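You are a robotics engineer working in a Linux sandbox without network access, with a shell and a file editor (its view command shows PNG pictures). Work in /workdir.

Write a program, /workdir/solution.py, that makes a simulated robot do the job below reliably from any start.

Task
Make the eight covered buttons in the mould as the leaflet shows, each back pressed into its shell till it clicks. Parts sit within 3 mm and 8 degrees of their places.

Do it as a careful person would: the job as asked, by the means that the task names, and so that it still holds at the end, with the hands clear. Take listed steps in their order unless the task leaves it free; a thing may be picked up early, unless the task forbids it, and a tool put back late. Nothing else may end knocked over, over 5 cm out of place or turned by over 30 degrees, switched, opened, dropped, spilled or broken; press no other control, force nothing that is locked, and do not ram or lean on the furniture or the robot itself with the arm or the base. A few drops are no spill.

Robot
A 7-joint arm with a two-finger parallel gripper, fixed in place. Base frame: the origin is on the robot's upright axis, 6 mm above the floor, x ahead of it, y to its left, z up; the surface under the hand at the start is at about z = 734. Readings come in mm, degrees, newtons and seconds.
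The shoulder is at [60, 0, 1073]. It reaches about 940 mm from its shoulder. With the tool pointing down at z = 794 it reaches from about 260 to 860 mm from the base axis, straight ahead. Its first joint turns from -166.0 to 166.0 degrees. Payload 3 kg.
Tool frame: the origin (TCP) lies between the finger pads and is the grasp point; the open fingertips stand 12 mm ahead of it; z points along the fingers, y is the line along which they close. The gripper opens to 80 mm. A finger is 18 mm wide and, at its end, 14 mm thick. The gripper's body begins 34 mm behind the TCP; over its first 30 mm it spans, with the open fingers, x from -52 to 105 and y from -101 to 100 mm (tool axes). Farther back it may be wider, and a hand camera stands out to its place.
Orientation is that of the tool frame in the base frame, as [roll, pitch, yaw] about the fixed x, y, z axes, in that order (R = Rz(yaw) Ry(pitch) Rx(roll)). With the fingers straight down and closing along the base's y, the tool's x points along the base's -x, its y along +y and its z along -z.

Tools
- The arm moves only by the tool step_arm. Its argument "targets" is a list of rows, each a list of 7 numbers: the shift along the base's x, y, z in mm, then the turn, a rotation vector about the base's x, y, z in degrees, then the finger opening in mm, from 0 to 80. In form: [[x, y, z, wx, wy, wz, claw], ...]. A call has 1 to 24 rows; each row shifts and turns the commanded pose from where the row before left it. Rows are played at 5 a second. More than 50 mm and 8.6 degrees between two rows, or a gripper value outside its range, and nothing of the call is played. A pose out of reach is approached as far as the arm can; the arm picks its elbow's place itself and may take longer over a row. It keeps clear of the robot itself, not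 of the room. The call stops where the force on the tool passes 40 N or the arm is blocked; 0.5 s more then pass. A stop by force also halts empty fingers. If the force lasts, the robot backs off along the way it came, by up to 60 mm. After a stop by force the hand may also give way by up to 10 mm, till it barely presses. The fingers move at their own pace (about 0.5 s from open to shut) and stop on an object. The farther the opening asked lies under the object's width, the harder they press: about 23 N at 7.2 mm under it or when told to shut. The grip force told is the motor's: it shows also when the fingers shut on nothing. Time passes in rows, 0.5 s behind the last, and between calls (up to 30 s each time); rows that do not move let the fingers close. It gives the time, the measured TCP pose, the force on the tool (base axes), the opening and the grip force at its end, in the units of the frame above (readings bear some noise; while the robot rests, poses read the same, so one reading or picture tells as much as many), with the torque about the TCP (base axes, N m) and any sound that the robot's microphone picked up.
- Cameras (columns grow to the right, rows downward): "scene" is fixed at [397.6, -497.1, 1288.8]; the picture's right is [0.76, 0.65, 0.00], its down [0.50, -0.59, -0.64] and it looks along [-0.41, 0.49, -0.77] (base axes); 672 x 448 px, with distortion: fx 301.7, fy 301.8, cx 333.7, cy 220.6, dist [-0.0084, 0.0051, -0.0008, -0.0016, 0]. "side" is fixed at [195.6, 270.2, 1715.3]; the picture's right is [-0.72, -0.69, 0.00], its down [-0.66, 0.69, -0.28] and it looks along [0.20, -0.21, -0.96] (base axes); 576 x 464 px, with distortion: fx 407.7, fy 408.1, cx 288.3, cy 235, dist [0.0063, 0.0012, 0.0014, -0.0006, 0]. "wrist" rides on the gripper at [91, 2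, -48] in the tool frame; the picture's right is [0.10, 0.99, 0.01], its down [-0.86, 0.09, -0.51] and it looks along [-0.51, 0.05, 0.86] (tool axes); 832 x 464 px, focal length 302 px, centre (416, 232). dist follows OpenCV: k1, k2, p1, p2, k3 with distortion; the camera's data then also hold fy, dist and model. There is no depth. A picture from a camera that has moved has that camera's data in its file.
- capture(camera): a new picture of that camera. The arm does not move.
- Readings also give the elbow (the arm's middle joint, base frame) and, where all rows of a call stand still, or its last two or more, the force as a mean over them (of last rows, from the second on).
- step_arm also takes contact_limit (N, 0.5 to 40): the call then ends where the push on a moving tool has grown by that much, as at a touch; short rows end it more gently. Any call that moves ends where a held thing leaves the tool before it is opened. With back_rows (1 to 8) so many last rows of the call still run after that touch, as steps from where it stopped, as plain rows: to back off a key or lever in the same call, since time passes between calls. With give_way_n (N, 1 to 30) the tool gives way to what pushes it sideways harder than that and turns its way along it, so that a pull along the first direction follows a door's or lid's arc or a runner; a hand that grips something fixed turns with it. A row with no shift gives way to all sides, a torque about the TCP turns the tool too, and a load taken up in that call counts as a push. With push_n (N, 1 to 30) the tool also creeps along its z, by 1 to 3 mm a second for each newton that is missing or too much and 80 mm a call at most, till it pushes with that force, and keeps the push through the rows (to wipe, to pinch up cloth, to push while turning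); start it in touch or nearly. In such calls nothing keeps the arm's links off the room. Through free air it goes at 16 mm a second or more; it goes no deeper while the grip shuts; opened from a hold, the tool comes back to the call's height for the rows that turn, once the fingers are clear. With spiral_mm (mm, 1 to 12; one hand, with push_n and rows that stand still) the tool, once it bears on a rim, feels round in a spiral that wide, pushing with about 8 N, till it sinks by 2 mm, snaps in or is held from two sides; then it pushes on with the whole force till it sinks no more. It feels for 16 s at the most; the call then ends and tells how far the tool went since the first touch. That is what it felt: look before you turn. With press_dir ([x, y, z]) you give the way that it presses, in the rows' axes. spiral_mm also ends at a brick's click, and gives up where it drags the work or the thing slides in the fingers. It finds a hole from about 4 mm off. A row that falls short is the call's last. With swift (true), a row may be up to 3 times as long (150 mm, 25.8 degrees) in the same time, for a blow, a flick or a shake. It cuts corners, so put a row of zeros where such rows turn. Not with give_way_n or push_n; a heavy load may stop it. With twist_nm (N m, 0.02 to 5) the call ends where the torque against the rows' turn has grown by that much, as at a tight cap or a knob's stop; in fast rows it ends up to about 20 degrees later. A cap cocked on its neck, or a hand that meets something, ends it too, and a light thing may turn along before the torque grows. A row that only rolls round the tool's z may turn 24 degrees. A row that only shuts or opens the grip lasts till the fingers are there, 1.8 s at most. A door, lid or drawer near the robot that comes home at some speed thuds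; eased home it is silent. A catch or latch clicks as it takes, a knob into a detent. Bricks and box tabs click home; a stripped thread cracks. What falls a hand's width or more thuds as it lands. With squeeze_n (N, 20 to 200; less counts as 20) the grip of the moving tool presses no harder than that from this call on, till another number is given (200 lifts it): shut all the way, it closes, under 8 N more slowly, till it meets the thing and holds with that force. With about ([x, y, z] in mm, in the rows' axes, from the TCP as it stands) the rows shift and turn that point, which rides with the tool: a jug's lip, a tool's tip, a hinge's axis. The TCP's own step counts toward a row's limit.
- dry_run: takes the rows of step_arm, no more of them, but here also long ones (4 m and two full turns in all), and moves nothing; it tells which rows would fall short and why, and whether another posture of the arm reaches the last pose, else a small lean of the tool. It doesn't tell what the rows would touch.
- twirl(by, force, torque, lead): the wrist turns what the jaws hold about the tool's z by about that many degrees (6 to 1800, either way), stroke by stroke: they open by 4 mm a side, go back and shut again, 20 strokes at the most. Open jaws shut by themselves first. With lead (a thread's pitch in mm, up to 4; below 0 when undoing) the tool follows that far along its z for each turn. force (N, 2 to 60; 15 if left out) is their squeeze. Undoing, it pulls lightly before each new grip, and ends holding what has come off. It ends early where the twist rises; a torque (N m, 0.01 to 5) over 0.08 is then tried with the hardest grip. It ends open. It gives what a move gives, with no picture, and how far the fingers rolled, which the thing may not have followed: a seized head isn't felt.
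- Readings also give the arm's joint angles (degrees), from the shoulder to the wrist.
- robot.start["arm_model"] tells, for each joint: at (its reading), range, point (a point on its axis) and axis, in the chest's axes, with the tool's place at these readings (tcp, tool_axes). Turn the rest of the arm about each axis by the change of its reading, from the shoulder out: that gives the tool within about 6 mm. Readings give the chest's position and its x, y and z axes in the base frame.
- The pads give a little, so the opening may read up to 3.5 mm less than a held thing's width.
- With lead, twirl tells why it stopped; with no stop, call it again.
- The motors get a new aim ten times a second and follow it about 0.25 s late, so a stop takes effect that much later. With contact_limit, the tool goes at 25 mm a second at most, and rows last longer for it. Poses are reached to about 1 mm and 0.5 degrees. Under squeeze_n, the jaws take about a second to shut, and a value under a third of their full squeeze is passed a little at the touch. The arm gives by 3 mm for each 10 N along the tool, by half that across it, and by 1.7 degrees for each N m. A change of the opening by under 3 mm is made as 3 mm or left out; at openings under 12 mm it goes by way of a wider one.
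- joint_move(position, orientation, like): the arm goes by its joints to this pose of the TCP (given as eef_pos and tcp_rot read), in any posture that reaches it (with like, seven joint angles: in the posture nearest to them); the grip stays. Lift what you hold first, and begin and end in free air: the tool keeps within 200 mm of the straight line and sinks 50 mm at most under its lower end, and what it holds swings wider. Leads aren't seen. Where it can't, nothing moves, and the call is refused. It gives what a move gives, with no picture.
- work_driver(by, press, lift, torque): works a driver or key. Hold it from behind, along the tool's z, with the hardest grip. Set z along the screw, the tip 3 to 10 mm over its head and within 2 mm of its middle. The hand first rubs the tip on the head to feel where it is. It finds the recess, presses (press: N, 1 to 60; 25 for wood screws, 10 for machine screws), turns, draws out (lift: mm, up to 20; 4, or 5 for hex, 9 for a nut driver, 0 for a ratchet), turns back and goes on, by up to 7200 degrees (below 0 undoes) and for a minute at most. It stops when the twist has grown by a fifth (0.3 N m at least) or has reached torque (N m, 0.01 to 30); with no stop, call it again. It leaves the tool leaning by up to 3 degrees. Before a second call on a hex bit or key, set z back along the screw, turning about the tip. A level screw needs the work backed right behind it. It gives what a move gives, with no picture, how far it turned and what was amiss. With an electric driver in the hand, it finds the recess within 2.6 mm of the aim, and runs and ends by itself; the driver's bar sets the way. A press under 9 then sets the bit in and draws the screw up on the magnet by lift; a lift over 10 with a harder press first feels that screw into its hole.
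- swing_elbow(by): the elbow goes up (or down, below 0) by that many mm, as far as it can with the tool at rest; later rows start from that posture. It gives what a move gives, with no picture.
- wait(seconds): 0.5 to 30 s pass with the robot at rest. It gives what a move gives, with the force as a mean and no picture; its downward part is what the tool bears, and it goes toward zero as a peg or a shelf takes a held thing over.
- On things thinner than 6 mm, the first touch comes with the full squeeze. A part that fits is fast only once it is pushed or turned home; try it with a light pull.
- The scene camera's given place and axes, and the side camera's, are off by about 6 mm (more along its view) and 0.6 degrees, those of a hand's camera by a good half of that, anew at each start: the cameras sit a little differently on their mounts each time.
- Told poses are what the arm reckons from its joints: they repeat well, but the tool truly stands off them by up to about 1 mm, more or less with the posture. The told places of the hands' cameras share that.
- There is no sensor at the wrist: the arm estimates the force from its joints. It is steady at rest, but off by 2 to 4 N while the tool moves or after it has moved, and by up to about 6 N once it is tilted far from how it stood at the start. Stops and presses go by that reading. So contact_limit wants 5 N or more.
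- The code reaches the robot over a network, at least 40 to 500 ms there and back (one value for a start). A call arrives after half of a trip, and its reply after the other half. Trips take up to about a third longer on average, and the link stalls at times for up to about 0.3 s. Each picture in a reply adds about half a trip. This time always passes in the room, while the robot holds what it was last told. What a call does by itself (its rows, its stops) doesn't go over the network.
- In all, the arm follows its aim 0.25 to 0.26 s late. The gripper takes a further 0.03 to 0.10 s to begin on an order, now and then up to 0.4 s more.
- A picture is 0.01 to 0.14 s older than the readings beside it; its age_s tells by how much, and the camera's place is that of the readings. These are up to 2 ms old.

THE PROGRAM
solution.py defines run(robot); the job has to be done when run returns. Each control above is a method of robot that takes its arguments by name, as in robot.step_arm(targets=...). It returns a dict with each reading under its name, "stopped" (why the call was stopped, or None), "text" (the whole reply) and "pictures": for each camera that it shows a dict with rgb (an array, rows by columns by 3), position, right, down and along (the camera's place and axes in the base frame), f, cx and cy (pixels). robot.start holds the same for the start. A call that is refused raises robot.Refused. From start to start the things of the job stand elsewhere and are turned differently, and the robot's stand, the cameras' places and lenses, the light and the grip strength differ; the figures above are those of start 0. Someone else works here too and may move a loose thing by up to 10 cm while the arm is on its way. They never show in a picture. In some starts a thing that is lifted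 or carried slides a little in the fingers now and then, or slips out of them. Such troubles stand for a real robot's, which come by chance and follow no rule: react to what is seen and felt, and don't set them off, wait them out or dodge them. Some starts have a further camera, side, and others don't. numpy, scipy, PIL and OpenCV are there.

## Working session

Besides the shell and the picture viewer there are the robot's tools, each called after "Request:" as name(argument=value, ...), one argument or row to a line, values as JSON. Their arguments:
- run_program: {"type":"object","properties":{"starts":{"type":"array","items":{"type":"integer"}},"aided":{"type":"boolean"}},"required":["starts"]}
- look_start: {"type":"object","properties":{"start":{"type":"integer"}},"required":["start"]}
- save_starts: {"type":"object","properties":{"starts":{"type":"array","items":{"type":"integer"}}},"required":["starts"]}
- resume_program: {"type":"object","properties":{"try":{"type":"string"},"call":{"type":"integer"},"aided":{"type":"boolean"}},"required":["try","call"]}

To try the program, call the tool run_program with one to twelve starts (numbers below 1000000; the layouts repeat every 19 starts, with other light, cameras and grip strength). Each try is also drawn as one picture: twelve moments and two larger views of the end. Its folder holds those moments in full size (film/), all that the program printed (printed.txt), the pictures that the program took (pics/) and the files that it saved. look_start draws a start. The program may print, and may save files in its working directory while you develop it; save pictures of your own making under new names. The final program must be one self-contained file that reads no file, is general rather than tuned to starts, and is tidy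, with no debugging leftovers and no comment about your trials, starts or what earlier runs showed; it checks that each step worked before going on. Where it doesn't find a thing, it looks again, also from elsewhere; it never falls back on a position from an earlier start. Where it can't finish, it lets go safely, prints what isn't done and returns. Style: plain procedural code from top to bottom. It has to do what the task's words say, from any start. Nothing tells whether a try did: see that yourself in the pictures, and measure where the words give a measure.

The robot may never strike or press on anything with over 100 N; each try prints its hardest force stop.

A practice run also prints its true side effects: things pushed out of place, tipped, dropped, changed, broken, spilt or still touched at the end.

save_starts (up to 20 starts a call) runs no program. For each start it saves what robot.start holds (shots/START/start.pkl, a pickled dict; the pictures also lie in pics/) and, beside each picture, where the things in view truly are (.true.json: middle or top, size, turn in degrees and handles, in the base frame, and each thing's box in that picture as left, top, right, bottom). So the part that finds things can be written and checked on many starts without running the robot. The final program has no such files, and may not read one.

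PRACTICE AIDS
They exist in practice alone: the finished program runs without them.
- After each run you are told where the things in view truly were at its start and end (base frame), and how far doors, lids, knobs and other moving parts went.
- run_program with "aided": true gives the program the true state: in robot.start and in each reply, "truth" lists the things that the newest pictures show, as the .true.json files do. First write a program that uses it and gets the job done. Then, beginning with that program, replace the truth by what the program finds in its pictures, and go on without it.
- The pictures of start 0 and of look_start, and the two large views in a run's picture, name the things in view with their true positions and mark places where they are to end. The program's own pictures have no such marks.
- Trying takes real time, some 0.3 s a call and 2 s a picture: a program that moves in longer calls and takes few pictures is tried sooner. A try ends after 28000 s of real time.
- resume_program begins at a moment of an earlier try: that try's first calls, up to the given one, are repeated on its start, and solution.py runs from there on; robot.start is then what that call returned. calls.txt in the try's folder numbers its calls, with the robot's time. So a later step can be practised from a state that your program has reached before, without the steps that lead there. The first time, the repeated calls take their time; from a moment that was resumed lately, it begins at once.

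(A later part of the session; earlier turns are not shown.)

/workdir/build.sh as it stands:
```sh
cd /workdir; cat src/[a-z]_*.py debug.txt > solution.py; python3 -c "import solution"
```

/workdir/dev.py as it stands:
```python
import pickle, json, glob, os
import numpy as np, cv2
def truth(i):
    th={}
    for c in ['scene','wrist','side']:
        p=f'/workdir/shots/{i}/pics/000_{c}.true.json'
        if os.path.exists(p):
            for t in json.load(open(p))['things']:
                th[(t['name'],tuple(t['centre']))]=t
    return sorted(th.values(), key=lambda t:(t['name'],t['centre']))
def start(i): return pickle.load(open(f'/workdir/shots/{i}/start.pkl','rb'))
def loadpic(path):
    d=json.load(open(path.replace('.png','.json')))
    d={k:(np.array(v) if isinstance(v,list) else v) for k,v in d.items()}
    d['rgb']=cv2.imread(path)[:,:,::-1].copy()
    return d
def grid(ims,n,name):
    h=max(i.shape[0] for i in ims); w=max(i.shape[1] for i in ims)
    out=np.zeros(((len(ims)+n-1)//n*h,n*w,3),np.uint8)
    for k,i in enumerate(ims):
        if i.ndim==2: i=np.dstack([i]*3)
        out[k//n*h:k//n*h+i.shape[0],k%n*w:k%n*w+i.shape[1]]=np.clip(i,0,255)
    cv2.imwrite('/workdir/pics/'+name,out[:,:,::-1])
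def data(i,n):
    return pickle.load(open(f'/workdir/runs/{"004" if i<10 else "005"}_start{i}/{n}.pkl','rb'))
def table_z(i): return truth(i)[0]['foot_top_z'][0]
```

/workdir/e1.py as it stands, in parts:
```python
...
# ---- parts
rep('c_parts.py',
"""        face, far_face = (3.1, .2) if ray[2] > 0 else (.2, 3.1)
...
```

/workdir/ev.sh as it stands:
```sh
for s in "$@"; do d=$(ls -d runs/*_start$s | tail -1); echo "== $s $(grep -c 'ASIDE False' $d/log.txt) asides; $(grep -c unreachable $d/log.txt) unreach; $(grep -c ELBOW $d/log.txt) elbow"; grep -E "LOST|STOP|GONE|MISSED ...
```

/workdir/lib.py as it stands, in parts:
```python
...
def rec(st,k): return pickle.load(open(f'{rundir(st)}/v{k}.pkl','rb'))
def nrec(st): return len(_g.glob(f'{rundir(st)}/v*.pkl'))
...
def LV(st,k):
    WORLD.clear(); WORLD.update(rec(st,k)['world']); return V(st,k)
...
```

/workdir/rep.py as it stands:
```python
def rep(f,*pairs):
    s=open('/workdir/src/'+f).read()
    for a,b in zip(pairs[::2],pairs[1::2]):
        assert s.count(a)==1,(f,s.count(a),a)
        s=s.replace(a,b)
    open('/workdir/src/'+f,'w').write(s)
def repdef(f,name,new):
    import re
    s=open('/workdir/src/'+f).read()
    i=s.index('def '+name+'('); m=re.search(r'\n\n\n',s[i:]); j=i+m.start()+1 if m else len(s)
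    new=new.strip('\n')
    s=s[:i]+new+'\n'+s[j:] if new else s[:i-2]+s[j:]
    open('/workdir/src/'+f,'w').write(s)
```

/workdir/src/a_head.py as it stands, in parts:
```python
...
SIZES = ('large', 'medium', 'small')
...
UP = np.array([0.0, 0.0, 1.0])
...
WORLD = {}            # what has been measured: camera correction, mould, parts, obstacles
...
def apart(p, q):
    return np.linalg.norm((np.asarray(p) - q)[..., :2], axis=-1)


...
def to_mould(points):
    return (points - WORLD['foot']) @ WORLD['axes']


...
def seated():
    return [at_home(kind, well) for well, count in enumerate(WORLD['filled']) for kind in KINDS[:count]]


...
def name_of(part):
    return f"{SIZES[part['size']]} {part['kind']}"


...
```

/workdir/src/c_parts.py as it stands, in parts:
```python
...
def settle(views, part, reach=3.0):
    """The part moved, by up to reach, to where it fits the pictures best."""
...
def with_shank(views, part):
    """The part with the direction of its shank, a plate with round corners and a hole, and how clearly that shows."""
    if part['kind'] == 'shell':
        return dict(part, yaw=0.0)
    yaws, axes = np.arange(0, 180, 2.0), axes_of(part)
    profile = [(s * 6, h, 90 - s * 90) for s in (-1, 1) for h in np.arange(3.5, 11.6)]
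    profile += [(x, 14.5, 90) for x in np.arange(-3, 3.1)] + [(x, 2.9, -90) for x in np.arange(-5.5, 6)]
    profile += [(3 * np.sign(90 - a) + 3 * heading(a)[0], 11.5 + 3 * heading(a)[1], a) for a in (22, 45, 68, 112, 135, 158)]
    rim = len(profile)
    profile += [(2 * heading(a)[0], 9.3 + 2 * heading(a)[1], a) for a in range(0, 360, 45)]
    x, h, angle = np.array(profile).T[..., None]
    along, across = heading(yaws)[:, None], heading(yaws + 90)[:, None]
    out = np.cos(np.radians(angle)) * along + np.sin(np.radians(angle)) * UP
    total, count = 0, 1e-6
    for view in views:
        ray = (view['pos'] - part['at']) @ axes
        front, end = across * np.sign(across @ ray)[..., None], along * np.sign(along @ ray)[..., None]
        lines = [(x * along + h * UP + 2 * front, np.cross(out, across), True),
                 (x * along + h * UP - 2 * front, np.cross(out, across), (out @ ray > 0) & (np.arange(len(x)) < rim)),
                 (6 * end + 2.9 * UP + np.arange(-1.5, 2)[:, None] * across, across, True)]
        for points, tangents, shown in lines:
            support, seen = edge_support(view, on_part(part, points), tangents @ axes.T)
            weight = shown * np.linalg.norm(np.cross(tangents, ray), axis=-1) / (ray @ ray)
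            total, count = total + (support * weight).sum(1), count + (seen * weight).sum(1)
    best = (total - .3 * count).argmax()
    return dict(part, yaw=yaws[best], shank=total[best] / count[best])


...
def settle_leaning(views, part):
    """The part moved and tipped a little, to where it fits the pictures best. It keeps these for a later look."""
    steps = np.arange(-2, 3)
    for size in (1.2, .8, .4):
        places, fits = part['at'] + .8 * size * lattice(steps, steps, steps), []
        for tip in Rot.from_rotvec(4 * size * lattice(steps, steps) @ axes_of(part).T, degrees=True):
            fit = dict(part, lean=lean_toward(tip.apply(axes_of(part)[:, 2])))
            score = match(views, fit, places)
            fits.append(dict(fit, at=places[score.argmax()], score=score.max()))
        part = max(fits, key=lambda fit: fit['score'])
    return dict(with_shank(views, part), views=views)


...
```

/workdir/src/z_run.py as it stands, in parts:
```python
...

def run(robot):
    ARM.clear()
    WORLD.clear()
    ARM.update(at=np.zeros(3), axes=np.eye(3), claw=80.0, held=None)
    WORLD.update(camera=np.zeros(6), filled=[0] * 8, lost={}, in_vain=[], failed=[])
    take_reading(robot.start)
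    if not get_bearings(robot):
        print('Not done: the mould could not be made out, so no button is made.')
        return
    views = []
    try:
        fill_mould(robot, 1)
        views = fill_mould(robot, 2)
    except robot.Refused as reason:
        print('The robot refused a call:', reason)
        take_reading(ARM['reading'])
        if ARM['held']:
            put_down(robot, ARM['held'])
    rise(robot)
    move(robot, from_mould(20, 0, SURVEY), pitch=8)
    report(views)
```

View /workdir/pics/t.png

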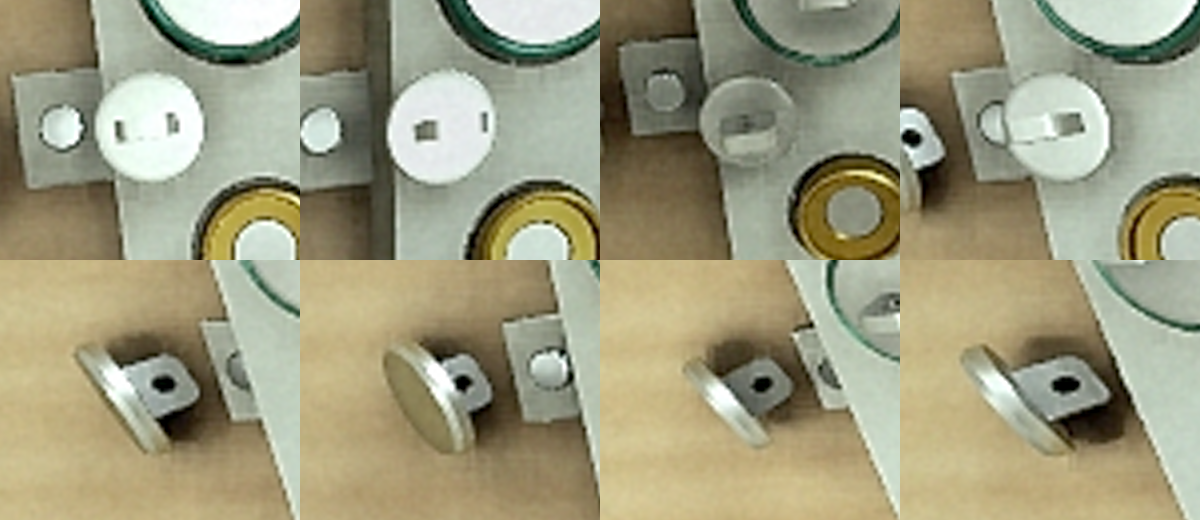

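```bash
cd /workdir && cat > t12.py <<'EOF'
from lib import *
for st,k,size,kind in ((127,287,2,'back'),(128,252,2,'back'),(126,407,1,'back'),(129,229,1,'back'),(126,119,0,'back'),(126,433,1,'back')):
    views=[LV(st,j) for j in range(k,k+4)]
    part=dict(kind=kind,size=size); place=WORLD['lost'][name_of(part)][0]
    T=[t for t in views[0]['truth'] if t['name']==f'{SIZES[size]} button {kind}' and not any(name_of(s)==name_of(part) and apart(t['centre'],s['at'])<4 for s in seated()+WORLD['parts'])]
    t=min(T,key=lambda t:apart(t['centre'],place)); c=np.array(t['centre'])
    print(st,k,t['tilt'],to_mould(c).round(1),t.get('turn'),WORLD['scale'].round(2))
    for h in np.arange(-2,3):
        f=with_shank(views,settle(views,dict(part,at=c-UP*(7.25*WORLD['scale']-h),lean=np.zeros(3))))
        print('   ',h,(f['at']-c).round(1),round(f['score'],2),round(f['shank'],2),f['yaw'])
EOF
python3 t12.py
```

```text
127 287 0 [  2.7 -99.5  25.1] None 0.93
    -2 [-0.4 -0.3 -8.7] 0.54 0.27 58.0
    -1 [-0.6 -0.1 -7.7] 0.59 0.31 58.0
    0 [-0.6 -0.1 -6.7] 0.62 0.34 58.0
    1 [-0.8  0.  -5.7] 0.62 0.35 60.0
    2 [-0.8  0.1 -4.7] 0.58 0.33 60.0
128 252 0 [-43.7   7.6  26. ] None 0.97
    -2 [ 1.1  0.6 -9. ] 0.46 0.33 124.0
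    -1 [ 0.4 -0.1 -8. ] 0.5 0.4 120.0
    0 [ 0.   0.3 -7. ] 0.53 0.46 120.0
    1 [-0.3  0.3 -6. ] 0.55 0.46 120.0
    2 [-0.8  0.3 -5. ] 0.52 0.43 120.0
126 407 1 [-32.  -30.9  31.5] None 1.08
    -2 [ 0.8 -0.9 -9.8] 0.6 0.32 52.0
    -1 [ 0.6 -0.8 -8.8] 0.71 0.34 50.0
    0 [ 0.6 -0.6 -7.8] 0.81 0.36 52.0
    1 [ 0.4 -0.6 -6.8] 0.85 0.38 50.0
    2 [ 0.4 -0.4 -5.8] 0.78 0.36 50.0
129 229 0 [-38.7  98.5  33. ] None 1.04
    -2 [ 0.6  0.  -9.6] 0.48 0.27 88.0
    -1 [ 0.1  0.2 -8.6] 0.52 0.38 84.0
    0 [ 0.   0.2 -7.6] 0.56 0.42 84.0
    1 [-0.3  0.3 -6.6] 0.57 0.42 82.0
    2 [-0.3  0.6 -5.6] 0.55 0.41 82.0
126 119 10 [ -6.5 -36.5  31.5] None 1.08
    -2 [-0.3  0.6 -9.8] 0.48 0.21 64.0
    -1 [-0.4  0.6 -8.8] 0.53 0.2 46.0
    0 [-0.3  0.8 -7.8] 0.56 0.21 50.0
    1 [-0.4  0.8 -6.8] 0.57 0.21 84.0
    2 [-0.3  0.8 -5.8] 0.55 0.24 54.0
126 433 11 [-33.9  86.9  34.5] None 1.08
    -2 [-0.1 -0.9 -9.8] 0.61 0.25 58.0
    -1 [-0.3 -1.1 -8.8] 0.64 0.27 60.0
    0 [-0.4 -1.2 -7.8] 0.65 0.28 60.0
    1 [-0.3 -1.2 -6.8] 0.63 0.3 60.0
    2 [-0.1 -1.1 -5.8] 0.59 0.29 60.0
```

```bash
cd /workdir && cat > e3.py <<'EOF'
from rep import *
rep('c_parts.py',
"""    return dict(with_shank(views, part), views=views)
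""","""    fits = [with_shank(views, fit) for fit in (part, settle(views, dict(part, lean=np.zeros(3))))]
    return dict(max(fits, key=lambda fit: fit['score'] + fit['shank']), views=views)
""",
"return dict(part, yaw=0.0)","return dict(part, yaw=0.0, shank=0.0)")
EOF
python3 e3.py && sh build.sh && sed -i 's/rng.random() < .6/rng.random() < .3/' inject.txt && cat inject.txt >> solution.py && python3 -c "import solution"
```

```text
(no output)
```

Request:
run_program(
  starts=[130,131,132,133],
  aided=true,
)

```text
start 130: the program crashed; ended at 53 s after 33 calls; force stops 0; side effects: none; picture: runs/016_start130/film.png
truly, at the start (base frame, mm): large button shell middle [739.0, 416.0, 749.0], turned 82.0 degrees; medium button shell middle [291.0, 560.0, 749.0], turned -17.0 degrees; large button shell middle [204.0, 370.0, 749.0], turned 2.0 degrees; small button shell middle [235.0, 654.0, 749.0], turned -33.0 degrees; medium button shell middle [310.0, 649.0, 749.0], turned -21.0 degrees; small button shell middle [157.0, 496.0, 749.0], turned -117.0 degrees; medium button shell middle [264.0, 501.0, 749.0], turned -108.0 degrees; large button shell middle [182.0, 567.0, 749.0], turned -26.0 degrees; large button back middle [649.0, 97.0, 751.0], turned -36.0 degrees; medium button back middle [756.0, 311.0, 751.0], turned 106.0 degrees; large button back middle [488.0, 260.0, 751.0], turned 139.0 degrees; small button back middle [584.0, 337.0, 751.0], turned -156.0 degrees; medium button back middle [649.0, 373.0, 751.0], turned 104.0 degrees; small button back middle [345.0, 325.0, 751.0], turned 27.0 degrees; medium button back middle [602.0, 212.0, 751.0], turned 114.0 degrees; large button back middle [289.0, 364.0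, 751.0], turned -103.0 degrees
truly, at the end (base frame, mm): large button shell middle [739.0, 416.0, 749.0], turned 82.0 degrees; medium button shell middle [291.0, 560.0, 749.0], turned -17.0 degrees; large button shell middle [204.0, 370.0, 749.0], turned 2.0 degrees; small button shell middle [235.0, 654.0, 749.0], turned -33.0 degrees; medium button shell middle [310.0, 649.0, 749.0], turned -21.0 degrees; small button shell middle [157.0, 496.0, 749.0], turned -117.0 degrees; medium button shell middle [264.0, 501.0, 749.0], turned -108.0 degrees; large button shell middle [182.0, 567.0, 749.0], turned -26.0 degrees; large button back middle [649.0, 97.0, 751.0], turned -36.0 degrees; medium button back middle [756.0, 311.0, 751.0], turned 106.0 degrees; large button back middle [488.0, 260.0, 751.0], turned 139.0 degrees; small button back middle [584.0, 337.0, 751.0], turned -156.0 degrees; medium button back middle [649.0, 373.0, 751.0], turned 104.0 degrees; small button back middle [345.0, 325.0, 751.0], turned 27.0 degrees; medium button back middle [602.0, 212.0, 751.0], turned 114.0 degrees; large button back middle [289.0, 364.0, 751.0], turned -103.0 degrees
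Traceback (most recent call last):
  File "solution.py", line 1048, in run
    fill_mould(robot, 1)
    ^^^^^^^^^^
NameError: name 'fill_mould' is not defined. Did you mean: 'find_mould'?

start 131: the program crashed; ended at 53 s after 34 calls; force stops 0; side effects: none; picture: runs/016_start131/film.png
truly, at the start (base frame, mm): large button shell middle [271.0, 270.0, 736.0], turned -57.0 degrees; medium button shell middle [564.0, -200.0, 736.0], turned -62.0 degrees; large button shell middle [306.0, 313.0, 736.0], turned -103.0 degrees; small button shell middle [386.0, -187.0, 736.0], turned -103.0 degrees; medium button shell middle [529.0, 342.0, 736.0], turned 104.0 degrees; small button shell middle [366.0, -43.0, 736.0], turned 165.0 degrees; medium button shell middle [590.0, -49.0, 736.0], turned -109.0 degrees; large button shell middle [592.0, 389.0, 736.0], turned -92.0 degrees; large button back middle [509.0, 393.0, 738.0], turned 81.0 degrees; medium button back middle [405.0, 281.0, 738.0], turned -105.0 degrees; large button back middle [336.0, -110.0, 738.0], turned -73.0 degrees; small button back middle [317.0, -206.0, 738.0], turned 97.0 degrees; medium button back middle [563.0, -243.0, 738.0], turned 134.0 degrees; small button back middle [350.0, 282.0, 738.0], turned 45.0 degrees; medium button back middle [381.0, 433.0, 738.0], turned -136.0 degrees; large button back middle [425.0, -102.0, 738.0], turned 65.0 degrees
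truly, at the end (base frame, mm): large button shell middle [271.0, 270.0, 736.0], turned -57.0 degrees; medium button shell middle [564.0, -200.0, 736.0], turned -62.0 degrees; large button shell middle [306.0, 313.0, 736.0], turned -103.0 degrees; small button shell middle [386.0, -187.0, 736.0], turned -103.0 degrees; medium button shell middle [529.0, 342.0, 736.0], turned 104.0 degrees; small button shell middle [366.0, -43.0, 736.0], turned 165.0 degrees; medium button shell middle [590.0, -49.0, 736.0], turned -109.0 degrees; large button shell middle [592.0, 389.0, 736.0], turned -92.0 degrees; large button back middle [509.0, 393.0, 738.0], turned 81.0 degrees; medium button back middle [405.0, 281.0, 738.0], turned -105.0 degrees; large button back middle [336.0, -110.0, 738.0], turned -73.0 degrees; small button back middle [317.0, -206.0, 738.0], turned 97.0 degrees; medium button back middle [563.0, -243.0, 738.0], turned 134.0 degrees; small button back middle [350.0, 282.0, 738.0], turned 45.0 degrees; medium button back middle [381.0, 433.0, 738.0], turned -136.0 degrees; large button back middle [425.0, -102.0, 738.0], turned 65.0 degrees
Traceback (most recent call last):
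  File "solution.py", line 1048, in run
    fill_mould(robot, 1)
    ^^^^^^^^^^
NameError: name 'fill_mould' is not defined. Did you mean: 'find_mould'?

start 132: the program crashed; ended at 63 s after 35 calls; force stops 0; side effects: none; picture: runs/016_start132/film.png
truly, at the start (base frame, mm): large button shell middle [420.0, 228.0, 740.0], turned -59.0 degrees; medium button shell middle [697.0, 416.0, 740.0], turned -93.0 degrees; large button shell middle [386.0, 288.0, 740.0], turned -119.0 degrees; small button shell middle [411.0, 359.0, 740.0], turned -126.0 degrees; medium button shell middle [481.0, -90.0, 740.0], turned -108.0 degrees; small button shell middle [605.0, 269.0, 740.0], turned -125.0 degrees; medium button shell middle [351.0, -192.0, 740.0], turned -80.0 degrees; large button shell middle [530.0, 363.0, 740.0], turned -101.0 degrees; large button back middle [460.0, 102.0, 742.0], turned 158.0 degrees; medium button back middle [464.0, -176.0, 742.0], turned -134.0 degrees; large button back middle [597.0, -58.0, 742.0], turned 177.0 degrees; small button back middle [417.0, -134.0, 742.0], turned -135.0 degrees; medium button back middle [579.0, -118.0, 742.0], turned 15.0 degrees; small button back middle [513.0, 316.0, 742.0], turned 144.0 degrees; medium button back middle [556.0, -212.0, 742.0], turned -96.0 degrees; large button back middle [641.0, 200.0, 742.0], turned -156.0 degrees
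truly, at the end (base frame, mm): large button shell middle [420.0, 228.0, 740.0], turned -59.0 degrees; medium button shell middle [697.0, 416.0, 740.0], turned -93.0 degrees; large button shell middle [386.0, 288.0, 740.0], turned -119.0 degrees; small button shell middle [411.0, 359.0, 740.0], turned -126.0 degrees; medium button shell middle [481.0, -90.0, 740.0], turned -108.0 degrees; small button shell middle [605.0, 269.0, 740.0], turned -125.0 degrees; medium button shell middle [351.0, -192.0, 740.0], turned -80.0 degrees; large button shell middle [530.0, 363.0, 740.0], turned -101.0 degrees; large button back middle [460.0, 102.0, 742.0], turned 158.0 degrees; medium button back middle [464.0, -176.0, 742.0], turned -134.0 degrees; large button back middle [597.0, -58.0, 742.0], turned 177.0 degrees; small button back middle [417.0, -134.0, 742.0], turned -135.0 degrees; medium button back middle [579.0, -118.0, 742.0], turned 15.0 degrees; small button back middle [513.0, 316.0, 742.0], turned 144.0 degrees; medium button back middle [556.0, -212.0, 742.0], turned -96.0 degrees; large button back middle [641.0, 200.0, 742.0], turned -156.0 degrees
Traceback (most recent call last):
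  File "solution.py", line 1048, in run
    fill_mould(robot, 1)
    ^^^^^^^^^^
NameError: name 'fill_mould' is not defined. Did you mean: 'find_mould'?

start 133: the program crashed; ended at 59 s after 33 calls; force stops 0; side effects: none; picture: runs/016_start133/film.png
truly, at the start (base frame, mm): large button shell middle [343.0, 293.0, 740.0], turned -103.0 degrees; medium button shell middle [456.0, -250.0, 740.0], turned -79.0 degrees; large button shell middle [228.0, -297.0, 740.0], turned -133.0 degrees; small button shell middle [354.0, -274.0, 740.0], turned 131.0 degrees; medium button shell middle [568.0, 74.0, 740.0], turned 76.0 degrees; small button shell middle [536.0, -267.0, 740.0], turned 147.0 degrees; medium button shell middle [377.0, 240.0, 740.0], turned -74.0 degrees; large button shell middle [420.0, 169.0, 740.0], turned 65.0 degrees; large button back middle [538.0, 130.0, 741.0], turned -30.0 degrees; medium button back middle [307.0, 181.0, 741.0], turned 59.0 degrees; large button back middle [309.0, -224.0, 741.0], turned -41.0 degrees; small button back middle [528.0, 220.0, 741.0], turned 168.0 degrees; medium button back middle [444.0, -304.0, 741.0], turned -35.0 degrees; small button back middle [483.0, 134.0, 741.0], turned 12.0 degrees; medium button back middle [310.0, -131.0, 741.0], turned 88.0 degrees; large button back middle [542.0, -175.0, 741.0], turned -162.0 degrees
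truly, at the end (base frame, mm): large button shell middle [343.0, 293.0, 740.0], turned -103.0 degrees; medium button shell middle [456.0, -250.0, 740.0], turned -79.0 degrees; large button shell middle [228.0, -297.0, 740.0], turned -133.0 degrees; small button shell middle [354.0, -274.0, 740.0], turned 131.0 degrees; medium button shell middle [568.0, 74.0, 740.0], turned 76.0 degrees; small button shell middle [536.0, -267.0, 740.0], turned 147.0 degrees; medium button shell middle [377.0, 240.0, 740.0], turned -74.0 degrees; large button shell middle [420.0, 169.0, 740.0], turned 65.0 degrees; large button back middle [538.0, 130.0, 741.0], turned -30.0 degrees; medium button back middle [307.0, 181.0, 741.0], turned 59.0 degrees; large button back middle [309.0, -224.0, 741.0], turned -41.0 degrees; small button back middle [528.0, 220.0, 741.0], turned 168.0 degrees; medium button back middle [444.0, -304.0, 741.0], turned -35.0 degrees; small button back middle [483.0, 134.0, 741.0], turned 12.0 degrees; medium button back middle [310.0, -131.0, 741.0], turned 88.0 degrees; large button back middle [542.0, -175.0, 741.0], turned -162.0 degrees
Traceback (most recent call last):
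  File "solution.py", line 1048, in run
    fill_mould(robot, 1)
    ^^^^^^^^^^
NameError: name 'fill_mould' is not defined. Did you mean: 'find_mould'?
```

```bash
cd /workdir && python3 - <<'EOF'
s=open('src_bak1/z_run.py').read()
fm=s[:s.index('def run(')].rstrip('\n')+'\n'
print(fm[:200])
open('src/g_work.py','a').write(fm)
EOF
cat > lint.py <<'EOF'
import ast,builtins,sys,symtable
src=open(sys.argv[1]).read(); top=symtable.symtable(src,'s','exec')
defined={s.get_name() for s in top.get_symbols() if s.is_assigned() or s.is_imported()}
used=set()
def walk(t):
    for s in t.get_symbols():
        if s.is_referenced() and (s.is_global() or t is top):
            used.add(s.get_name())
            if s.get_name() not in defined and not hasattr(builtins,s.get_name()): print('UNDEFINED',t.get_name(),s.get_name())
    for c in t.get_children(): walk(c)
walk(top)
print('unused globals',defined-used-{'run'})
for f in ast.parse(src).body:
    if isinstance(f,ast.FunctionDef):
        st={n.id for n in ast.walk(f) if isinstance(n,ast.Name) and isinstance(n.ctx,ast.Store)}|{a.arg for a in f.args.args}
        ld={n.id for n in ast.walk(f) if isinstance(n,ast.Name) and isinstance(n.ctx,ast.Load)}
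        if st-ld-{'_'}: print('unused local',f.name,st-ld-{'_'})
EOF
echo 'cd /workdir; cat src/[a-z]_*.py debug.txt > solution.py; python3 -c "import solution"; python3 lint.py solution.py' > build.sh; sh build.sh && cat inject.txt >> solution.py
```

```text
def fill_mould(robot, count):
    """Brings each well up to count parts, the large wells first, and returns pictures of the result."""
    for _ in range(2):
        for well in np.argsort(WORLD['we
unused globals set()
```

Request:
run_program(
  starts=[130,131,132,133],
  aided=true,
)

```text
start 130: the program crashed; ended at 1051 s after 604 calls; force stops 0; side effects: none; picture: runs/017_start130/film.png
truly, at the start (base frame, mm): large button shell middle [739.0, 416.0, 749.0], turned 82.0 degrees; medium button shell middle [291.0, 560.0, 749.0], turned -17.0 degrees; large button shell middle [204.0, 370.0, 749.0], turned 2.0 degrees; small button shell middle [235.0, 654.0, 749.0], turned -33.0 degrees; medium button shell middle [310.0, 649.0, 749.0], turned -21.0 degrees; small button shell middle [157.0, 496.0, 749.0], turned -117.0 degrees; medium button shell middle [264.0, 501.0, 749.0], turned -108.0 degrees; large button shell middle [182.0, 567.0, 749.0], turned -26.0 degrees; large button back middle [649.0, 97.0, 751.0], turned -36.0 degrees; medium button back middle [756.0, 311.0, 751.0], turned 106.0 degrees; large button back middle [488.0, 260.0, 751.0], turned 139.0 degrees; small button back middle [584.0, 337.0, 751.0], turned -156.0 degrees; medium button back middle [649.0, 373.0, 751.0], turned 104.0 degrees; small button back middle [345.0, 325.0, 751.0], turned 27.0 degrees; medium button back middle [602.0, 212.0, 751.0], turned 114.0 degrees; large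 button back middle [289.0, 364.0, 751.0], turned -103.0 degrees
truly, at the end (base frame, mm): large button shell middle [398.0, 493.0, 762.0], turned 98.0 degrees; medium button shell middle [369.0, 448.0, 762.0], turned 6.0 degrees; large button shell middle [506.0, 360.0, 762.0], turned -130.0 degrees; small button shell middle [535.0, 405.0, 762.0], turned 20.0 degrees; medium button shell middle [459.0, 388.0, 762.0], turned -12.0 degrees; small button shell middle [414.0, 418.0, 762.0], turned -119.0 degrees; medium button shell middle [444.0, 464.0, 762.0], turned -111.0 degrees; large button shell middle [490.0, 435.0, 762.0], turned -48.0 degrees; large button back middle [475.0, 400.0, 773.0], turned -16.0 degrees; medium button back middle [756.0, 311.0, 751.0], turned 106.0 degrees; large button back middle [488.0, 260.0, 751.0], turned 139.0 degrees; small button back middle [584.0, 337.0, 751.0], turned -156.0 degrees; medium button back middle [649.0, 373.0, 751.0], turned 104.0 degrees; small button back middle [345.0, 325.0, 751.0], turned 27.0 degrees; medium button back middle [602.0, 212.0, 751.0], turned 114.0 degrees; large button back middle [289.0, 364.0, 751.0], turned -103.0 degrees
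Traceback (most recent call last):
  File "solution.py", line 1064, in run
    views = fill_mould(robot, 2)
  File "solution.py", line 1033, in fill_mould
    (seat_shell, seat_back)[WORLD['filled'][well]](robot, well)
    ~~~~~~~~~~~~~~~~~~~~~~~~~~~~~~~~~~~~~~~~~~~~~~^^^^^^^^^^^^^
  File "solution.py", line 1010, in seat_back
    part = bring(robot, home, home['yaw'])
  File "solution.py", line 978, in bring
    found = wanted and approach(robot, max(wanted, key=lambda part: ('views' in part, part['score'])))
                       ~~~~~~~~^^^^^^^^^^^^^^^^^^^^^^^^^^^^^^^^^^^^^^^^^^^^^^^^^^^^^^^^^^^^^^^^^^^^^^^
  File "solution.py", line 894, in approach
    log('near', [(name_of(p), p['at'], p['yaw'], p['lean'], round(p['score'], 2), p['dbg']) for p in near])
                                                                                  ~^^^^^^^
KeyError: 'dbg'

start 131: the program ran to its end; ended at 1215 s after 701 calls; force stops 1, the hardest at 40 N; side effects: none; picture: runs/017_start131/film.png
truly, at the start (base frame, mm): large button shell middle [271.0, 270.0, 736.0], turned -57.0 degrees; medium button shell middle [564.0, -200.0, 736.0], turned -62.0 degrees; large button shell middle [306.0, 313.0, 736.0], turned -103.0 degrees; small button shell middle [386.0, -187.0, 736.0], turned -103.0 degrees; medium button shell middle [529.0, 342.0, 736.0], turned 104.0 degrees; small button shell middle [366.0, -43.0, 736.0], turned 165.0 degrees; medium button shell middle [590.0, -49.0, 736.0], turned -109.0 degrees; large button shell middle [592.0, 389.0, 736.0], turned -92.0 degrees; large button back middle [509.0, 393.0, 738.0], turned 81.0 degrees; medium button back middle [405.0, 281.0, 738.0], turned -105.0 degrees; large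 button back middle [336.0, -110.0, 738.0], turned -73.0 degrees; small button back middle [317.0, -206.0, 738.0], turned 97.0 degrees; medium button back middle [563.0, -243.0, 738.0], turned 134.0 degrees; small button back middle [350.0, 282.0, 738.0], turned 45.0 degrees; medium button back middle [381.0, 433.0, 738.0], turned -136.0 degrees; large button back middle [425.0, -102.0, 738.0], turned 65.0 degrees
truly, at the end (base frame, mm): large button shell middle [499.0, 164.0, 749.0], turned 169.0 degrees; medium button shell middle [440.0, 57.0, 749.0], turned -137.0 degrees; large button shell middle [495.0, 55.0, 749.0], turned 115.0 degrees; small button shell middle [442.0, 112.0, 749.0], turned -60.0 degrees; medium button shell middle [497.0, 110.0, 749.0], turned -140.0 degrees; small button shell middle [492.0, 0.0, 749.0], turned 108.0 degrees; medium button shell middle [445.0, 167.0, 749.0], turned -80.0 degrees; large button shell middle [438.0, 0.0, 750.0], turned -14.0 degrees; large button back middle [499.0, 164.0, 757.0], turned 88.0 degrees; medium button back middle [440.0, 57.0, 757.0], turned -93.0 degrees; large button back middle [437.0, 1.0, 759.0], turned -92.0 degrees; small button back middle [442.0, 112.0, 757.0], turned -92.0 degrees; medium button back middle [572.0, 119.0, 737.0], turned -92.0 degrees; small button back middle [492.0, 0.0, 757.0], turned 88.0 degrees; medium button back middle [445.0, 167.0, 757.0], turned -92.0 degrees; large button back middle [495.0, 55.0, 757.0], turned 88.0 degrees
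Not done: the medium back at x 497, y 110 is not pressed home.

start 132: the program crashed; ended at 1410 s after 677 calls; force stops 0; side effects: none; picture: runs/017_start132/film.png
truly, at the start (base frame, mm): large button shell middle [420.0, 228.0, 740.0], turned -59.0 degrees; medium button shell middle [697.0, 416.0, 740.0], turned -93.0 degrees; large button shell middle [386.0, 288.0, 740.0], turned -119.0 degrees; small button shell middle [411.0, 359.0, 740.0], turned -126.0 degrees; medium button shell middle [481.0, -90.0, 740.0], turned -108.0 degrees; small button shell middle [605.0, 269.0, 740.0], turned -125.0 degrees; medium button shell middle [351.0, -192.0, 740.0], turned -80.0 degrees; large button shell middle [530.0, 363.0, 740.0], turned -101.0 degrees; large button back middle [460.0, 102.0, 742.0], turned 158.0 degrees; medium button back middle [464.0, -176.0, 742.0], turned -134.0 degrees; large button back middle [597.0, -58.0, 742.0], turned 177.0 degrees; small button back middle [417.0, -134.0, 742.0], turned -135.0 degrees; medium button back middle [579.0, -118.0, 742.0], turned 15.0 degrees; small button back middle [513.0, 316.0, 742.0], turned 144.0 degrees; medium button back middle [556.0, -212.0, 742.0], turned -96.0 degrees; large button back middle [641.0, 200.0, 742.0], turned -156.0 degrees
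truly, at the end (base frame, mm): large button shell middle [581.0, 194.0, 754.0], turned -101.0 degrees; medium button shell middle [527.0, 72.0, 754.0], turned -13.0 degrees; large button shell middle [529.0, 13.0, 754.0], turned 105.0 degrees; small button shell middle [525.0, 132.0, 754.0], turned 122.0 degrees; medium button shell middle [584.0, 135.0, 754.0], turned -96.0 degrees; small button shell middle [589.0, 16.0, 754.0], turned -77.0 degrees; medium button shell middle [522.0, 191.0, 754.0], turned -157.0 degrees; large button shell middle [586.0, 74.0, 754.0], turned -133.0 degrees; large button back middle [529.0, 13.0, 763.0], turned 92.0 degrees; medium button back middle [454.0, 84.0, 741.0], turned -114.0 degrees; large button back middle [581.0, 194.0, 763.0], turned -88.0 degrees; small button back middle [417.0, -134.0, 742.0], turned -135.0 degrees; medium button back middle [527.0, 72.0, 763.0], turned 92.0 degrees; small button back middle [513.0, 316.0, 742.0], turned 144.0 degrees; medium button back middle [522.0, 191.0, 763.0], turned 92.0 degrees; large button back middle [586.0, 74.0, 763.0], turned -88.0 degrees
Traceback (most recent call last):
  File "solution.py", line 1064, in run
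    views = fill_mould(robot, 2)
  File "solution.py", line 1033, in fill_mould
    (seat_shell, seat_back)[WORLD['filled'][well]](robot, well)
    ~~~~~~~~~~~~~~~~~~~~~~~~~~~~~~~~~~~~~~~~~~~~~~^^^^^^^^^^^^^
  File "solution.py", line 1010, in seat_back
    part = bring(robot, home, home['yaw'])
  File "solution.py", line 978, in bring
    found = wanted and approach(robot, max(wanted, key=lambda part: ('views' in part, part['score'])))
                       ~~~~~~~~^^^^^^^^^^^^^^^^^^^^^^^^^^^^^^^^^^^^^^^^^^^^^^^^^^^^^^^^^^^^^^^^^^^^^^^
  File "solution.py", line 894, in approach
    log('near', [(name_of(p), p['at'], p['yaw'], p['lean'], round(p['score'], 2), p['dbg']) for p in near])
                                                                                  ~^^^^^^^
KeyError: 'dbg'

start 133: the program ran to its end; ended at 961 s after 557 calls; force stops 0; side effects: none; picture: runs/017_start133/film.png
truly, at the start (base frame, mm): large button shell middle [343.0, 293.0, 740.0], turned -103.0 degrees; medium button shell middle [456.0, -250.0, 740.0], turned -79.0 degrees; large button shell middle [228.0, -297.0, 740.0], turned -133.0 degrees; small button shell middle [354.0, -274.0, 740.0], turned 131.0 degrees; medium button shell middle [568.0, 74.0, 740.0], turned 76.0 degrees; small button shell middle [536.0, -267.0, 740.0], turned 147.0 degrees; medium button shell middle [377.0, 240.0, 740.0], turned -74.0 degrees; large button shell middle [420.0, 169.0, 740.0], turned 65.0 degrees; large button back middle [538.0, 130.0, 741.0], turned -30.0 degrees; medium button back middle [307.0, 181.0, 741.0], turned 59.0 degrees; large button back middle [309.0, -224.0, 741.0], turned -41.0 degrees; small button back middle [528.0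, 220.0, 741.0], turned 168.0 degrees; medium button back middle [444.0, -304.0, 741.0], turned -35.0 degrees; small button back middle [483.0, 134.0, 741.0], turned 12.0 degrees; medium button back middle [310.0, -131.0, 741.0], turned 88.0 degrees; large button back middle [542.0, -175.0, 741.0], turned -162.0 degrees
truly, at the end (base frame, mm): large button shell middle [481.0, 47.0, 753.0], turned -119.0 degrees; medium button shell middle [426.0, 51.0, 753.0], turned -73.0 degrees; large button shell middle [413.0, -115.0, 753.0], turned 25.0 degrees; small button shell middle [422.0, -4.0, 753.0], turned -163.0 degrees; medium button shell middle [417.0, -60.0, 753.0], turned 117.0 degrees; small button shell middle [468.0, -120.0, 753.0], turned 178.0 degrees; medium button shell middle [477.0, -9.0, 753.0], turned -99.0 degrees; large button shell middle [473.0, -64.0, 753.0], turned 39.0 degrees; large button back middle [473.0, -64.0, 762.0], turned 85.0 degrees; medium button back middle [417.0, -60.0, 762.0], turned 85.0 degrees; large button back middle [413.0, -115.0, 762.0], turned 86.0 degrees; small button back middle [468.0, -120.0, 762.0], turned -95.0 degrees; medium button back middle [426.0, 51.0, 762.0], turned 85.0 degrees; small button back middle [422.0, -4.0, 762.0], turned 86.0 degrees; medium button back middle [477.0, -9.0, 762.0], turned 86.0 degrees; large button back middle [481.0, 47.0, 762.0], turned -94.0 degrees
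All eight buttons are made; each back clicked.
```

```bash
cd /workdir && sed -i "s/round(p\['score'\], 2), p\['dbg'\])/round(p['score'], 2), p.get('dbg'))/" src/g_work.py && N=40 sh ev.sh 131 132 | cut -c1-170; python3 - <<'EOF'
from lib import *
for st in (131,132):
    T=rec(st,nrec(st))['truth']
    for t in T: 
        if t.get('tilt'): print(st,t)
EOF
grep -n "=====\|in well large" runs/017_start131/log.txt | head -40
```

```text
== 131 4 asides; 0 unreach; 2 elbow
53    move [468.2  83.7 760.3  42.5  -0. ] 0.0 e [ 0.1 -0.7  1.7] [-0.8, 1.0, 0.1] 0.0  STOP stopped in row 2: the force on the tool passed its limit at 40 N (the reading
240 ASIDE True 19.2
241 LOST medium shell
241 LOST medium shell
241 SEARCH medium shell
324 ASIDE True 13.4
324 LOST small shell
324 LOST small shell
324 SEARCH small shell
358 ('STRAY', 'small shell', array([483.63,  -9.94, 749.76]), array([4.6 , 4.04, 0.  ]), 0.0, 0.7253682613372803, 0.0)
702 ASIDE True 0.0
703 LOST medium back
703 LOST medium back
703 SEARCH medium back
822 SEARCH medium back
960 SEARCH medium back
1016    move [575.5 119.2 748.8   4.    0. ] 12.0 e [ 1.6 -0.6 12.6] [1.7, -0.4, 3.0] 12.5  STOP stopped in row 5: the force on the tool changed by as much as was asked; 
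1017 MISSED
1020 GONE
1122 GONE
1122 SEARCH medium back
1159    move [574.8 118.3 748.8 -17.   -0. ] 13.2 e [ 1.5  0.3 12.4] [0.1, 0.6, 2.0] 12.5  STOP stopped in row 5: the force on the tool changed by as much as was asked; t
1160 MISSED
1165 GONE
1165 SEARCH medium back
1196    move [573.9 120.3 748.8  27.   -0. ] 13.2 e [ 1.  -0.5 12.4] [0.7, 0.4, 3.3] 13.1  STOP stopped in row 5: the force on the tool changed by as much as was asked; t
1197 MISSED
1199 GONE
== 132 5 asides; 0 unreach; 1 elbow
90 ASIDE True 27.8
91 LOST large shell
91 LOST large shell
91 SEARCH large shell
133 ('STRAY', 'large shell', array([533.83,  47.77, 754.8 ]), array([0., 0., 0.]), 0.0, 0.7151997685432434, 0.0)
308 ASIDE True 22.1
310 LOST medium shell
310 LOST medium shell
310 SEARCH medium shell
356 ('STRAY', 'medium shell', array([547.29,  40.54, 756.72]), array([-5.84,  5.19,  0.  ]), 0.0, 0.7713738083839417, 0.0)
574 ASIDE True 15.9
575 LOST small shell
575 LOST small shell
575 SEARCH small shell
617 ('STRAY', 'small shell', array([583.19, -11.54, 754.35]), array([0., 0., 0.]), 0.0, 0.6753569841384888, 0.0)
887 ASIDE True 0.0
888 LOST medium back
888 LOST medium back
888 SEARCH medium back
1035 GONE
1035 SEARCH medium back
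1160 SEARCH medium back
1265 ('STRAY', 'medium back', array([607.12, 114.54, 767.58]), array([-3.26, 70.62,  0.  ]), 116.0, 0.5790936813354493, 0.2870096243501949)
1293 GONE
1293 SEARCH medium back
1375 ('STRAY', 'medium back', array([609.01,  72.65, 766.62]), array([-3.26, 70.62,  0.  ]), 106.0, 0.5550124645233154, 0.2861138300206604)
131 {'name': 'large button shell', 'centre': [438.0, 0.0, 750.0], 'size': [36.0, 36.0, 10.0], 'yaw': -14.0, 'tilt': 7, 'foot_top_z': [742.0, 758.0]}
131 {'name': 'large button back', 'centre': [437.0, 1.0, 759.0], 'size': [32.0, 32.0, 14.0], 'yaw': -92.0, 'tilt': 7, 'foot_top_z': [750.0, 768.0]}
131 {'name': 'medium button back', 'centre': [572.0, 119.0, 737.0], 'size': [26.0, 26.0, 14.0], 'yaw': -92.0, 'tilt': 139, 'foot_top_z': [723.0, 751.0]}
132 {'name': 'medium button back', 'centre': [454.0, 84.0, 741.0], 'size': [29.0, 29.0, 15.0], 'yaw': -114.0, 'tilt': 139, 'foot_top_z': [726.0, 756.0]}
56:56 ===== 1 0
74:108 in well large shell [0.45 0.6  0.  ] 0.82 -0.0 True [4.56 0.38 0.18 0.  ]
75:108 ===== 1 5
93:131 in well large shell [-0.15 -0.3   0.  ] 0.84 -0.0 True [4.64 0.39 0.18 0.  ]
94:131 ===== 1 7
112:168 in well large shell [-0.6 -0.6  0. ] 0.84 -0.0 True [4.95 0.37 0.17 0.  ]
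113:168 ===== 1 1
134:193 ===== 1 3
153:212 ===== 1 6
222:289 ===== 1 2
241:310 ===== 1 4
294:358 in well large shell [0.45 0.6  0.  ] 0.69 -0.0 True [4.98 0.4  0.22 0.  ]
297:358 in well large shell [-0.3  0.   0. ] 0.71 -0.0 True [4.78 0.42 0.26 0.  ]
349:443 in well large shell [0.6  0.75 0.  ] 0.75 -0.0 True [5.12 0.39 0.2  0.  ]
354:443 in well large shell [-0.3  -0.15  0.  ] 0.72 -0.0 True [5.42 0.4  0.21 0.  ]
356:443 in well large shell [-0.3 -0.6  0. ] 0.74 -0.0 True [4.78 0.42 0.24 0.  ]
357:443 ===== 2 0
408:500 ===== 2 5
435:528 ===== 2 7
482:579 ===== 2 1
508:606 ===== 2 3
534:636 ===== 2 6
735:1020 ===== 2 2
760:1051 ===== 2 4
803:1106 ===== 2 0
804:1106 ===== 2 5
805:1106 ===== 2 7
806:1106 ===== 2 1
807:1106 ===== 2 3
808:1106 ===== 2 6
882:1199 ===== 2 2
883:1199 ===== 2 4
898:1214 in well large back [ 0.15 -2.1   0.  ] 0.72 2.4381675598549037 True [0.94 0.98 1.33 0.08]
903:1214 in well large back [0.3  0.15 0.  ] 0.83 -1.5618324401450963 True [0.96 0.99 1.21 0.01]
904:1214 in well large back [-0.15  0.15  0.  ] 0.81 2.4381675598549037 True [0.95 0.99 1.25 0.01]
```

```bash
cd /workdir && python3 - <<'EOF'
from lib import *
st=131; last=None
for k in range(1,nrec(st)+1):
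    T=rec(st,k)['truth']
    for t in T:
        if t['name']=='large button shell' and apart(t['centre'],np.array([438,0,0]))<5 and t!=last: print(k,t); last=t
EOF
sed -n '56,75p;357,408p' runs/017_start131/log.txt | sed "s/{'stops so far[^}]*}//" | cut -c1-190
```

```text
13 {'name': 'large button shell', 'centre': [438.0, 3.0, 788.0], 'size': [36.0, 36.0, 10.0], 'yaw': -34.0, 'tilt': 0, 'foot_top_z': [782.0, 793.0]}
14 {'name': 'large button shell', 'centre': [438.0, 3.0, 749.0], 'size': [36.0, 36.0, 10.0], 'yaw': -34.0, 'tilt': 1, 'foot_top_z': [744.0, 755.0]}
63 {'name': 'large button shell', 'centre': [438.0, 0.0, 750.0], 'size': [36.0, 36.0, 10.0], 'yaw': -14.0, 'tilt': 7, 'foot_top_z': [742.0, 758.0]}
56 ===== 1 0
56 plan {'pose': array([591.8, 389.4, 747.5, 345. ,   0. ]), 'width': 43.9, 'direct': True, 'cost': 55.6, 'gap': 20, 'room': -10.6}
77    move [591.8 389.4 799.  345.    0. ] 43.9 e [-0.5 -0.1 -0.1] [0.7, -1.4, 0.3] 43.7  
77    picture 12
77 near [('large back', array([508.45, 393.28, 731.02]), 84.0, array([0., 0., 0.]), 0.83, array([0.79, 0.98, 0.93, 1.  ])), ('large shell', array([591.4 , 389.43, 731.02]), 0.0, array([0., 0
77 plan {'pose': array([591.4, 389.4, 747.5, 345. ,   0. ]), 'width': 43.9, 'direct': True, 'cost': 37.0, 'gap': 20, 'room': -10.9}
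79    move [591.4 389.4 765.5 345.    0. ] 43.9 e [ 0.1  0.1 -0.3] [0.0, -0.2, 0.6] 43.7  
81    move [591.4 389.4 747.5 -15.    0. ] 43.9 e [-0.3  0.4 -0.1] [0.5, -0.5, 0.0] 43.7  
83    move [591.4 389.5 747.5 -15.    0. ] 24.9 e [-0.2  0.2  0. ] [0.5, -0.4, 0.0] 31.4  
84    move [591.4 389.5 799.  -15.    0. ] 24.9 e [-0.1 -0.2 -0.3] [0.4, 1.2, -0.9] 31.4  
101    move [437.3   2.8 799.   42.6   0. ] 24.9 e [0.1 0.  0.5] [1.7, 0.3, -0.1] 31.4  
101    picture 13
101 in hand large shell [-0.75  0.5   0.  ] 0.69 0.69 hang [-0.28 -0.   16.48]
103    move [437.    2.6 777.9  42.5  -0. ] 24.9 e [-0.2 -0.2 -0.2] [-0.2, -0.1, 1.4] 31.4  
106    move [437.    2.6 762.9  42.5  -0. ] 24.9 e [ 0.4  0.2 -0.4] [0.1, 0.7, 1.7] 31.4  
107    move [437.1   2.5 762.9  42.5  -0. ] 39.4 e [ 0.3  0.3 -0.4] [0.1, 0.6, 1.8] 39.4  
108    move [437.1   2.5 799.   42.5  -0. ] 39.4 e [-0.3 -0.  -0.4] [0.6, -0.4, 0.2] 39.4  
108    picture 14
108 in well large shell [0.45 0.6  0.  ] 0.82 -0.0 True [4.56 0.38 0.18 0.  ]
108 ===== 1 5
443 ===== 2 0
443 plan {'pose': array([ 336.1, -109.8,  750.4,  380. ,   12. ]), 'width': 21, 'direct': False, 'cost': 34.4, 'gap': 20, 'room': 8.2}
446    move [ 336.1 -109.8  799.   380.    12. ] 21.0 e [-0.5 -0.2  0.4] [0.4, 0.2, 1.3] 21.0  
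446    picture 59
446 near [('large back', array([ 336.  , -109.97,  731.02]), 108.0, array([0., 0., 0.]), 0.82, array([0.77, 0.96, 0.72, 1.  ])), ('small back', array([ 317.4 , -205.42,  731.02]), 100.0, arr
446 plan {'pose': array([ 336. , -110. ,  750.4,  378. ,   12. ]), 'width': 21, 'direct': False, 'cost': 14.7, 'gap': 20, 'room': 7.9}
448    move [ 336.  -110.   768.4  378.    12. ] 21.0 e [ 0.7  0.2 -0.5] [-0.4, -0.3, 1.6] 21.0  
450    move [ 336.  -110.   750.4   18.    12. ] 21.0 e [ 0.1  0.3 -0. ] [-0.7, -1.0, 1.1] 21.0  
451    move [ 336.  -110.   750.4   18.    12. ] 0.0 e [ 0.1  0.3 -0. ] [-0.7, -0.8, 1.2] 10.1  
452    move [ 336. -110.  799.   18.   12.] 0.0 e [0.6 0.1 0.3] [-0.5, -0.2, -0.4] 10.1  
452 ASIDE False 10.1
453    move [ 336.2 -109.9  799.    18.    12.1] 0.0 e [0.6 0.2 0.1] [-0.5, -0.3, -0.4] 10.1  
455    move [ 368.  -152.3  799.    13.7   12. ] 0.0 e [-0.1 -0.3 -0.2] [-0.4, 0.8, -0.9] 10.1  
457    move [ 368.  -152.4  760.4   13.6   12.1] 0.0 e [-0.1 -0.1 -0.3] [1.6, -1.2, 1.1] 10.1  
458    move [ 368.  -152.4  760.4   13.6   12.1] 0.0 e [-0.1 -0.2 -0.1] [1.6, -1.2, 1.0] 10.1  
459    move [ 368.  -152.4  758.4   13.6   12.1] 0.0 e [ 0.  -0.1  0.1] [1.5, -1.4, 1.4] 10.1  
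461    move [ 368.  -152.4  756.4   13.6   12.1] 0.0 e [-0.4 -0.3 -0.1] [1.9, -0.8, 1.5] 10.1  
462    move [ 368.  -152.4  754.4   13.6   12.1] 0.0 e [-0.3 -0.5  0.4] [1.7, -0.6, 1.6] 10.1  
464    move [ 368.  -152.4  752.4   13.6   12.1] 0.0 e [-0.5 -0.4  0.2] [1.7, -0.6, 1.8] 10.1  
465    move [ 368.  -152.4  750.4   13.6   12.1] 0.0 e [-0.6  0.1 -0.3] [1.2, -0.4, 1.4] 10.1  
466    move [ 368.  -152.4  750.4   13.6   12.1] 21.1 e [-0.6  0.1 -0.2] [1.2, -0.4, 1.5] 21.1  
468    move [ 368.  -152.4  799.    13.6   12.1] 21.1 e [-0.4 -0.  -0.4] [-0.3, -0.1, 0.0] 21.1  
468 plan {'pose': array([ 367.8, -152.4,  748.8,   13.6,    0. ]), 'width': 12.0, 'direct': True, 'cost': -19.4, 'gap': 20, 'room': 32.1}
469    move [ 367.8 -152.4  799.    13.6    0. ] 12.0 e [0.2 0.2 0.9] [0.7, 1.0, 0.7] 12.2  
469    picture 60
469 near [('small back', array([ 316.95, -205.54,  731.02]), 100.0, array([0., 0., 0.]), 0.83, array([0.99, 0.99, 1.01, 1.  ])), ('large back', array([ 366.55, -152.54,  731.02]), 104.0, arr
469 plan {'pose': array([ 366.5, -152.5,  748.8,  104. ,    0. ]), 'width': 12.0, 'direct': True, 'cost': 1.6, 'gap': 20, 'room': 43.5}
473    move [428.1  85.3 799.   13.7   0. ] 12.0 e [ 0.2  0.4 -0.1] [-0.9, -0.3, -0.1] 12.2  
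476    move [428.1  85.3 799.  104.    0. ] 12.0 e [-0.  -0.4  0.1] [-0.1, 0.0, 2.2] 12.2  
478    move [ 366.5 -152.5  799.   104.     0. ] 12.0 e [-0.4 -0.3 -0.4] [-0.8, 1.4, 0.2] 12.2  
478    picture 61
478 near [('large back', array([ 366.55, -151.79,  731.02]), 104.0, array([0., 0., 0.]), 0.8, array([0.92, 0.98, 1.  , 1.  ])), ('small back', array([ 316.95, -204.79,  731.02]), 98.0, array
478 plan {'pose': array([ 366.5, -151.8,  748.8,  104. ,    0. ]), 'width': 12.0, 'direct': True, 'cost': -18.4, 'gap': 20, 'room': 43.8}
481    move [ 366.5 -151.8  766.8  104.     0. ] 12.0 e [ 0.2 -0.2 -0.2] [-0.2, 1.1, 1.6] 12.2  
483    move [ 366.5 -151.8  748.8 -256.    -0. ] 12.0 e [-0.  -0.2  0.4] [-0.6, 0.9, 1.3] 12.2  
484    move [ 366.5 -151.8  748.8 -256.    -0. ] 0.0 e [-0.  -0.2  0.5] [-0.7, 0.9, 1.5] 2.9  
485    move [ 366.5 -151.8  799.  -256.    -0. ] 0.0 e [-0.4 -0.3 -0.2] [0.6, 0.0, 1.2] 2.9  
487    move [437.3   2.8 799.   87.6   0. ] 0.0 e [-0.4  0.7 -0.3] [-1.2, -1.2, 1.2] 2.9  
487    picture 62
487 in hand large back [-0.25  0.    0.  ] 0.58 0.58 hang [-0.18 -0.   18.28]
488    move [437.3   2.6 785.1  87.6  -0. ] 0.0 e [-0.1  0.   0.3] [-2.0, -1.1, 1.9] 2.9  
490    move [437.3   2.6 775.1  87.6  -0. ] 0.0 e [ 0.2 -0.1  0.2] [-1.8, -0.2, 2.0] 2.9  
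491    move [437.3   2.6 775.1  87.6  -0. ] 0.0 e [ 0.2 -0.1  0.2] [-2.0, -0.1, 2.1] 2.9  
493    move [437.3   2.6 773.1  87.6  -0. ] 0.0 e [ 0.2 -0.2 -0. ] [-1.8, 0.2, 1.8] 2.9  
494    move [437.3   2.6 771.1  87.6  -0. ] 0.0 e [0.3 0.2 0.5] [-1.9, 0.0, 4.1] 2.9  
496    move [437.3   2.6 769.1  87.6  -0. ] 0.0 e [0.6 0.3 2.3] [-1.8, -0.5, 8.2] 2.9  
497    move [437.3   2.6 767.1  87.6  -0. ] 0.0 e [ 0.7 -0.2  3.6] [-2.7, -1.1, 13.4] 2.9 {'heard': 'snap', 'stops so far': '1, the hardest at 40 N'} 
497 press {'z': 770.7, 'push': 11.3, 'clicked': True} 769.1213743526116
498    move [437.3   2.6 770.7  87.6  -0. ] 0.0 e [ 0.6 -0.1  0.1] [-1.5, 0.2, 1.9] 2.9  
499    move [437.3   2.6 770.7  87.6  -0. ] 13.9 e [ 0.6 -0.1 -0. ] [-1.4, 0.2, 1.6] 13.9  
500    move [437.3   2.6 799.   87.6  -0. ] 13.9 e [-0.3 -0.3  0.2] [-0.2, 0.0, -0.2] 13.9  
500 ===== 2 5
```

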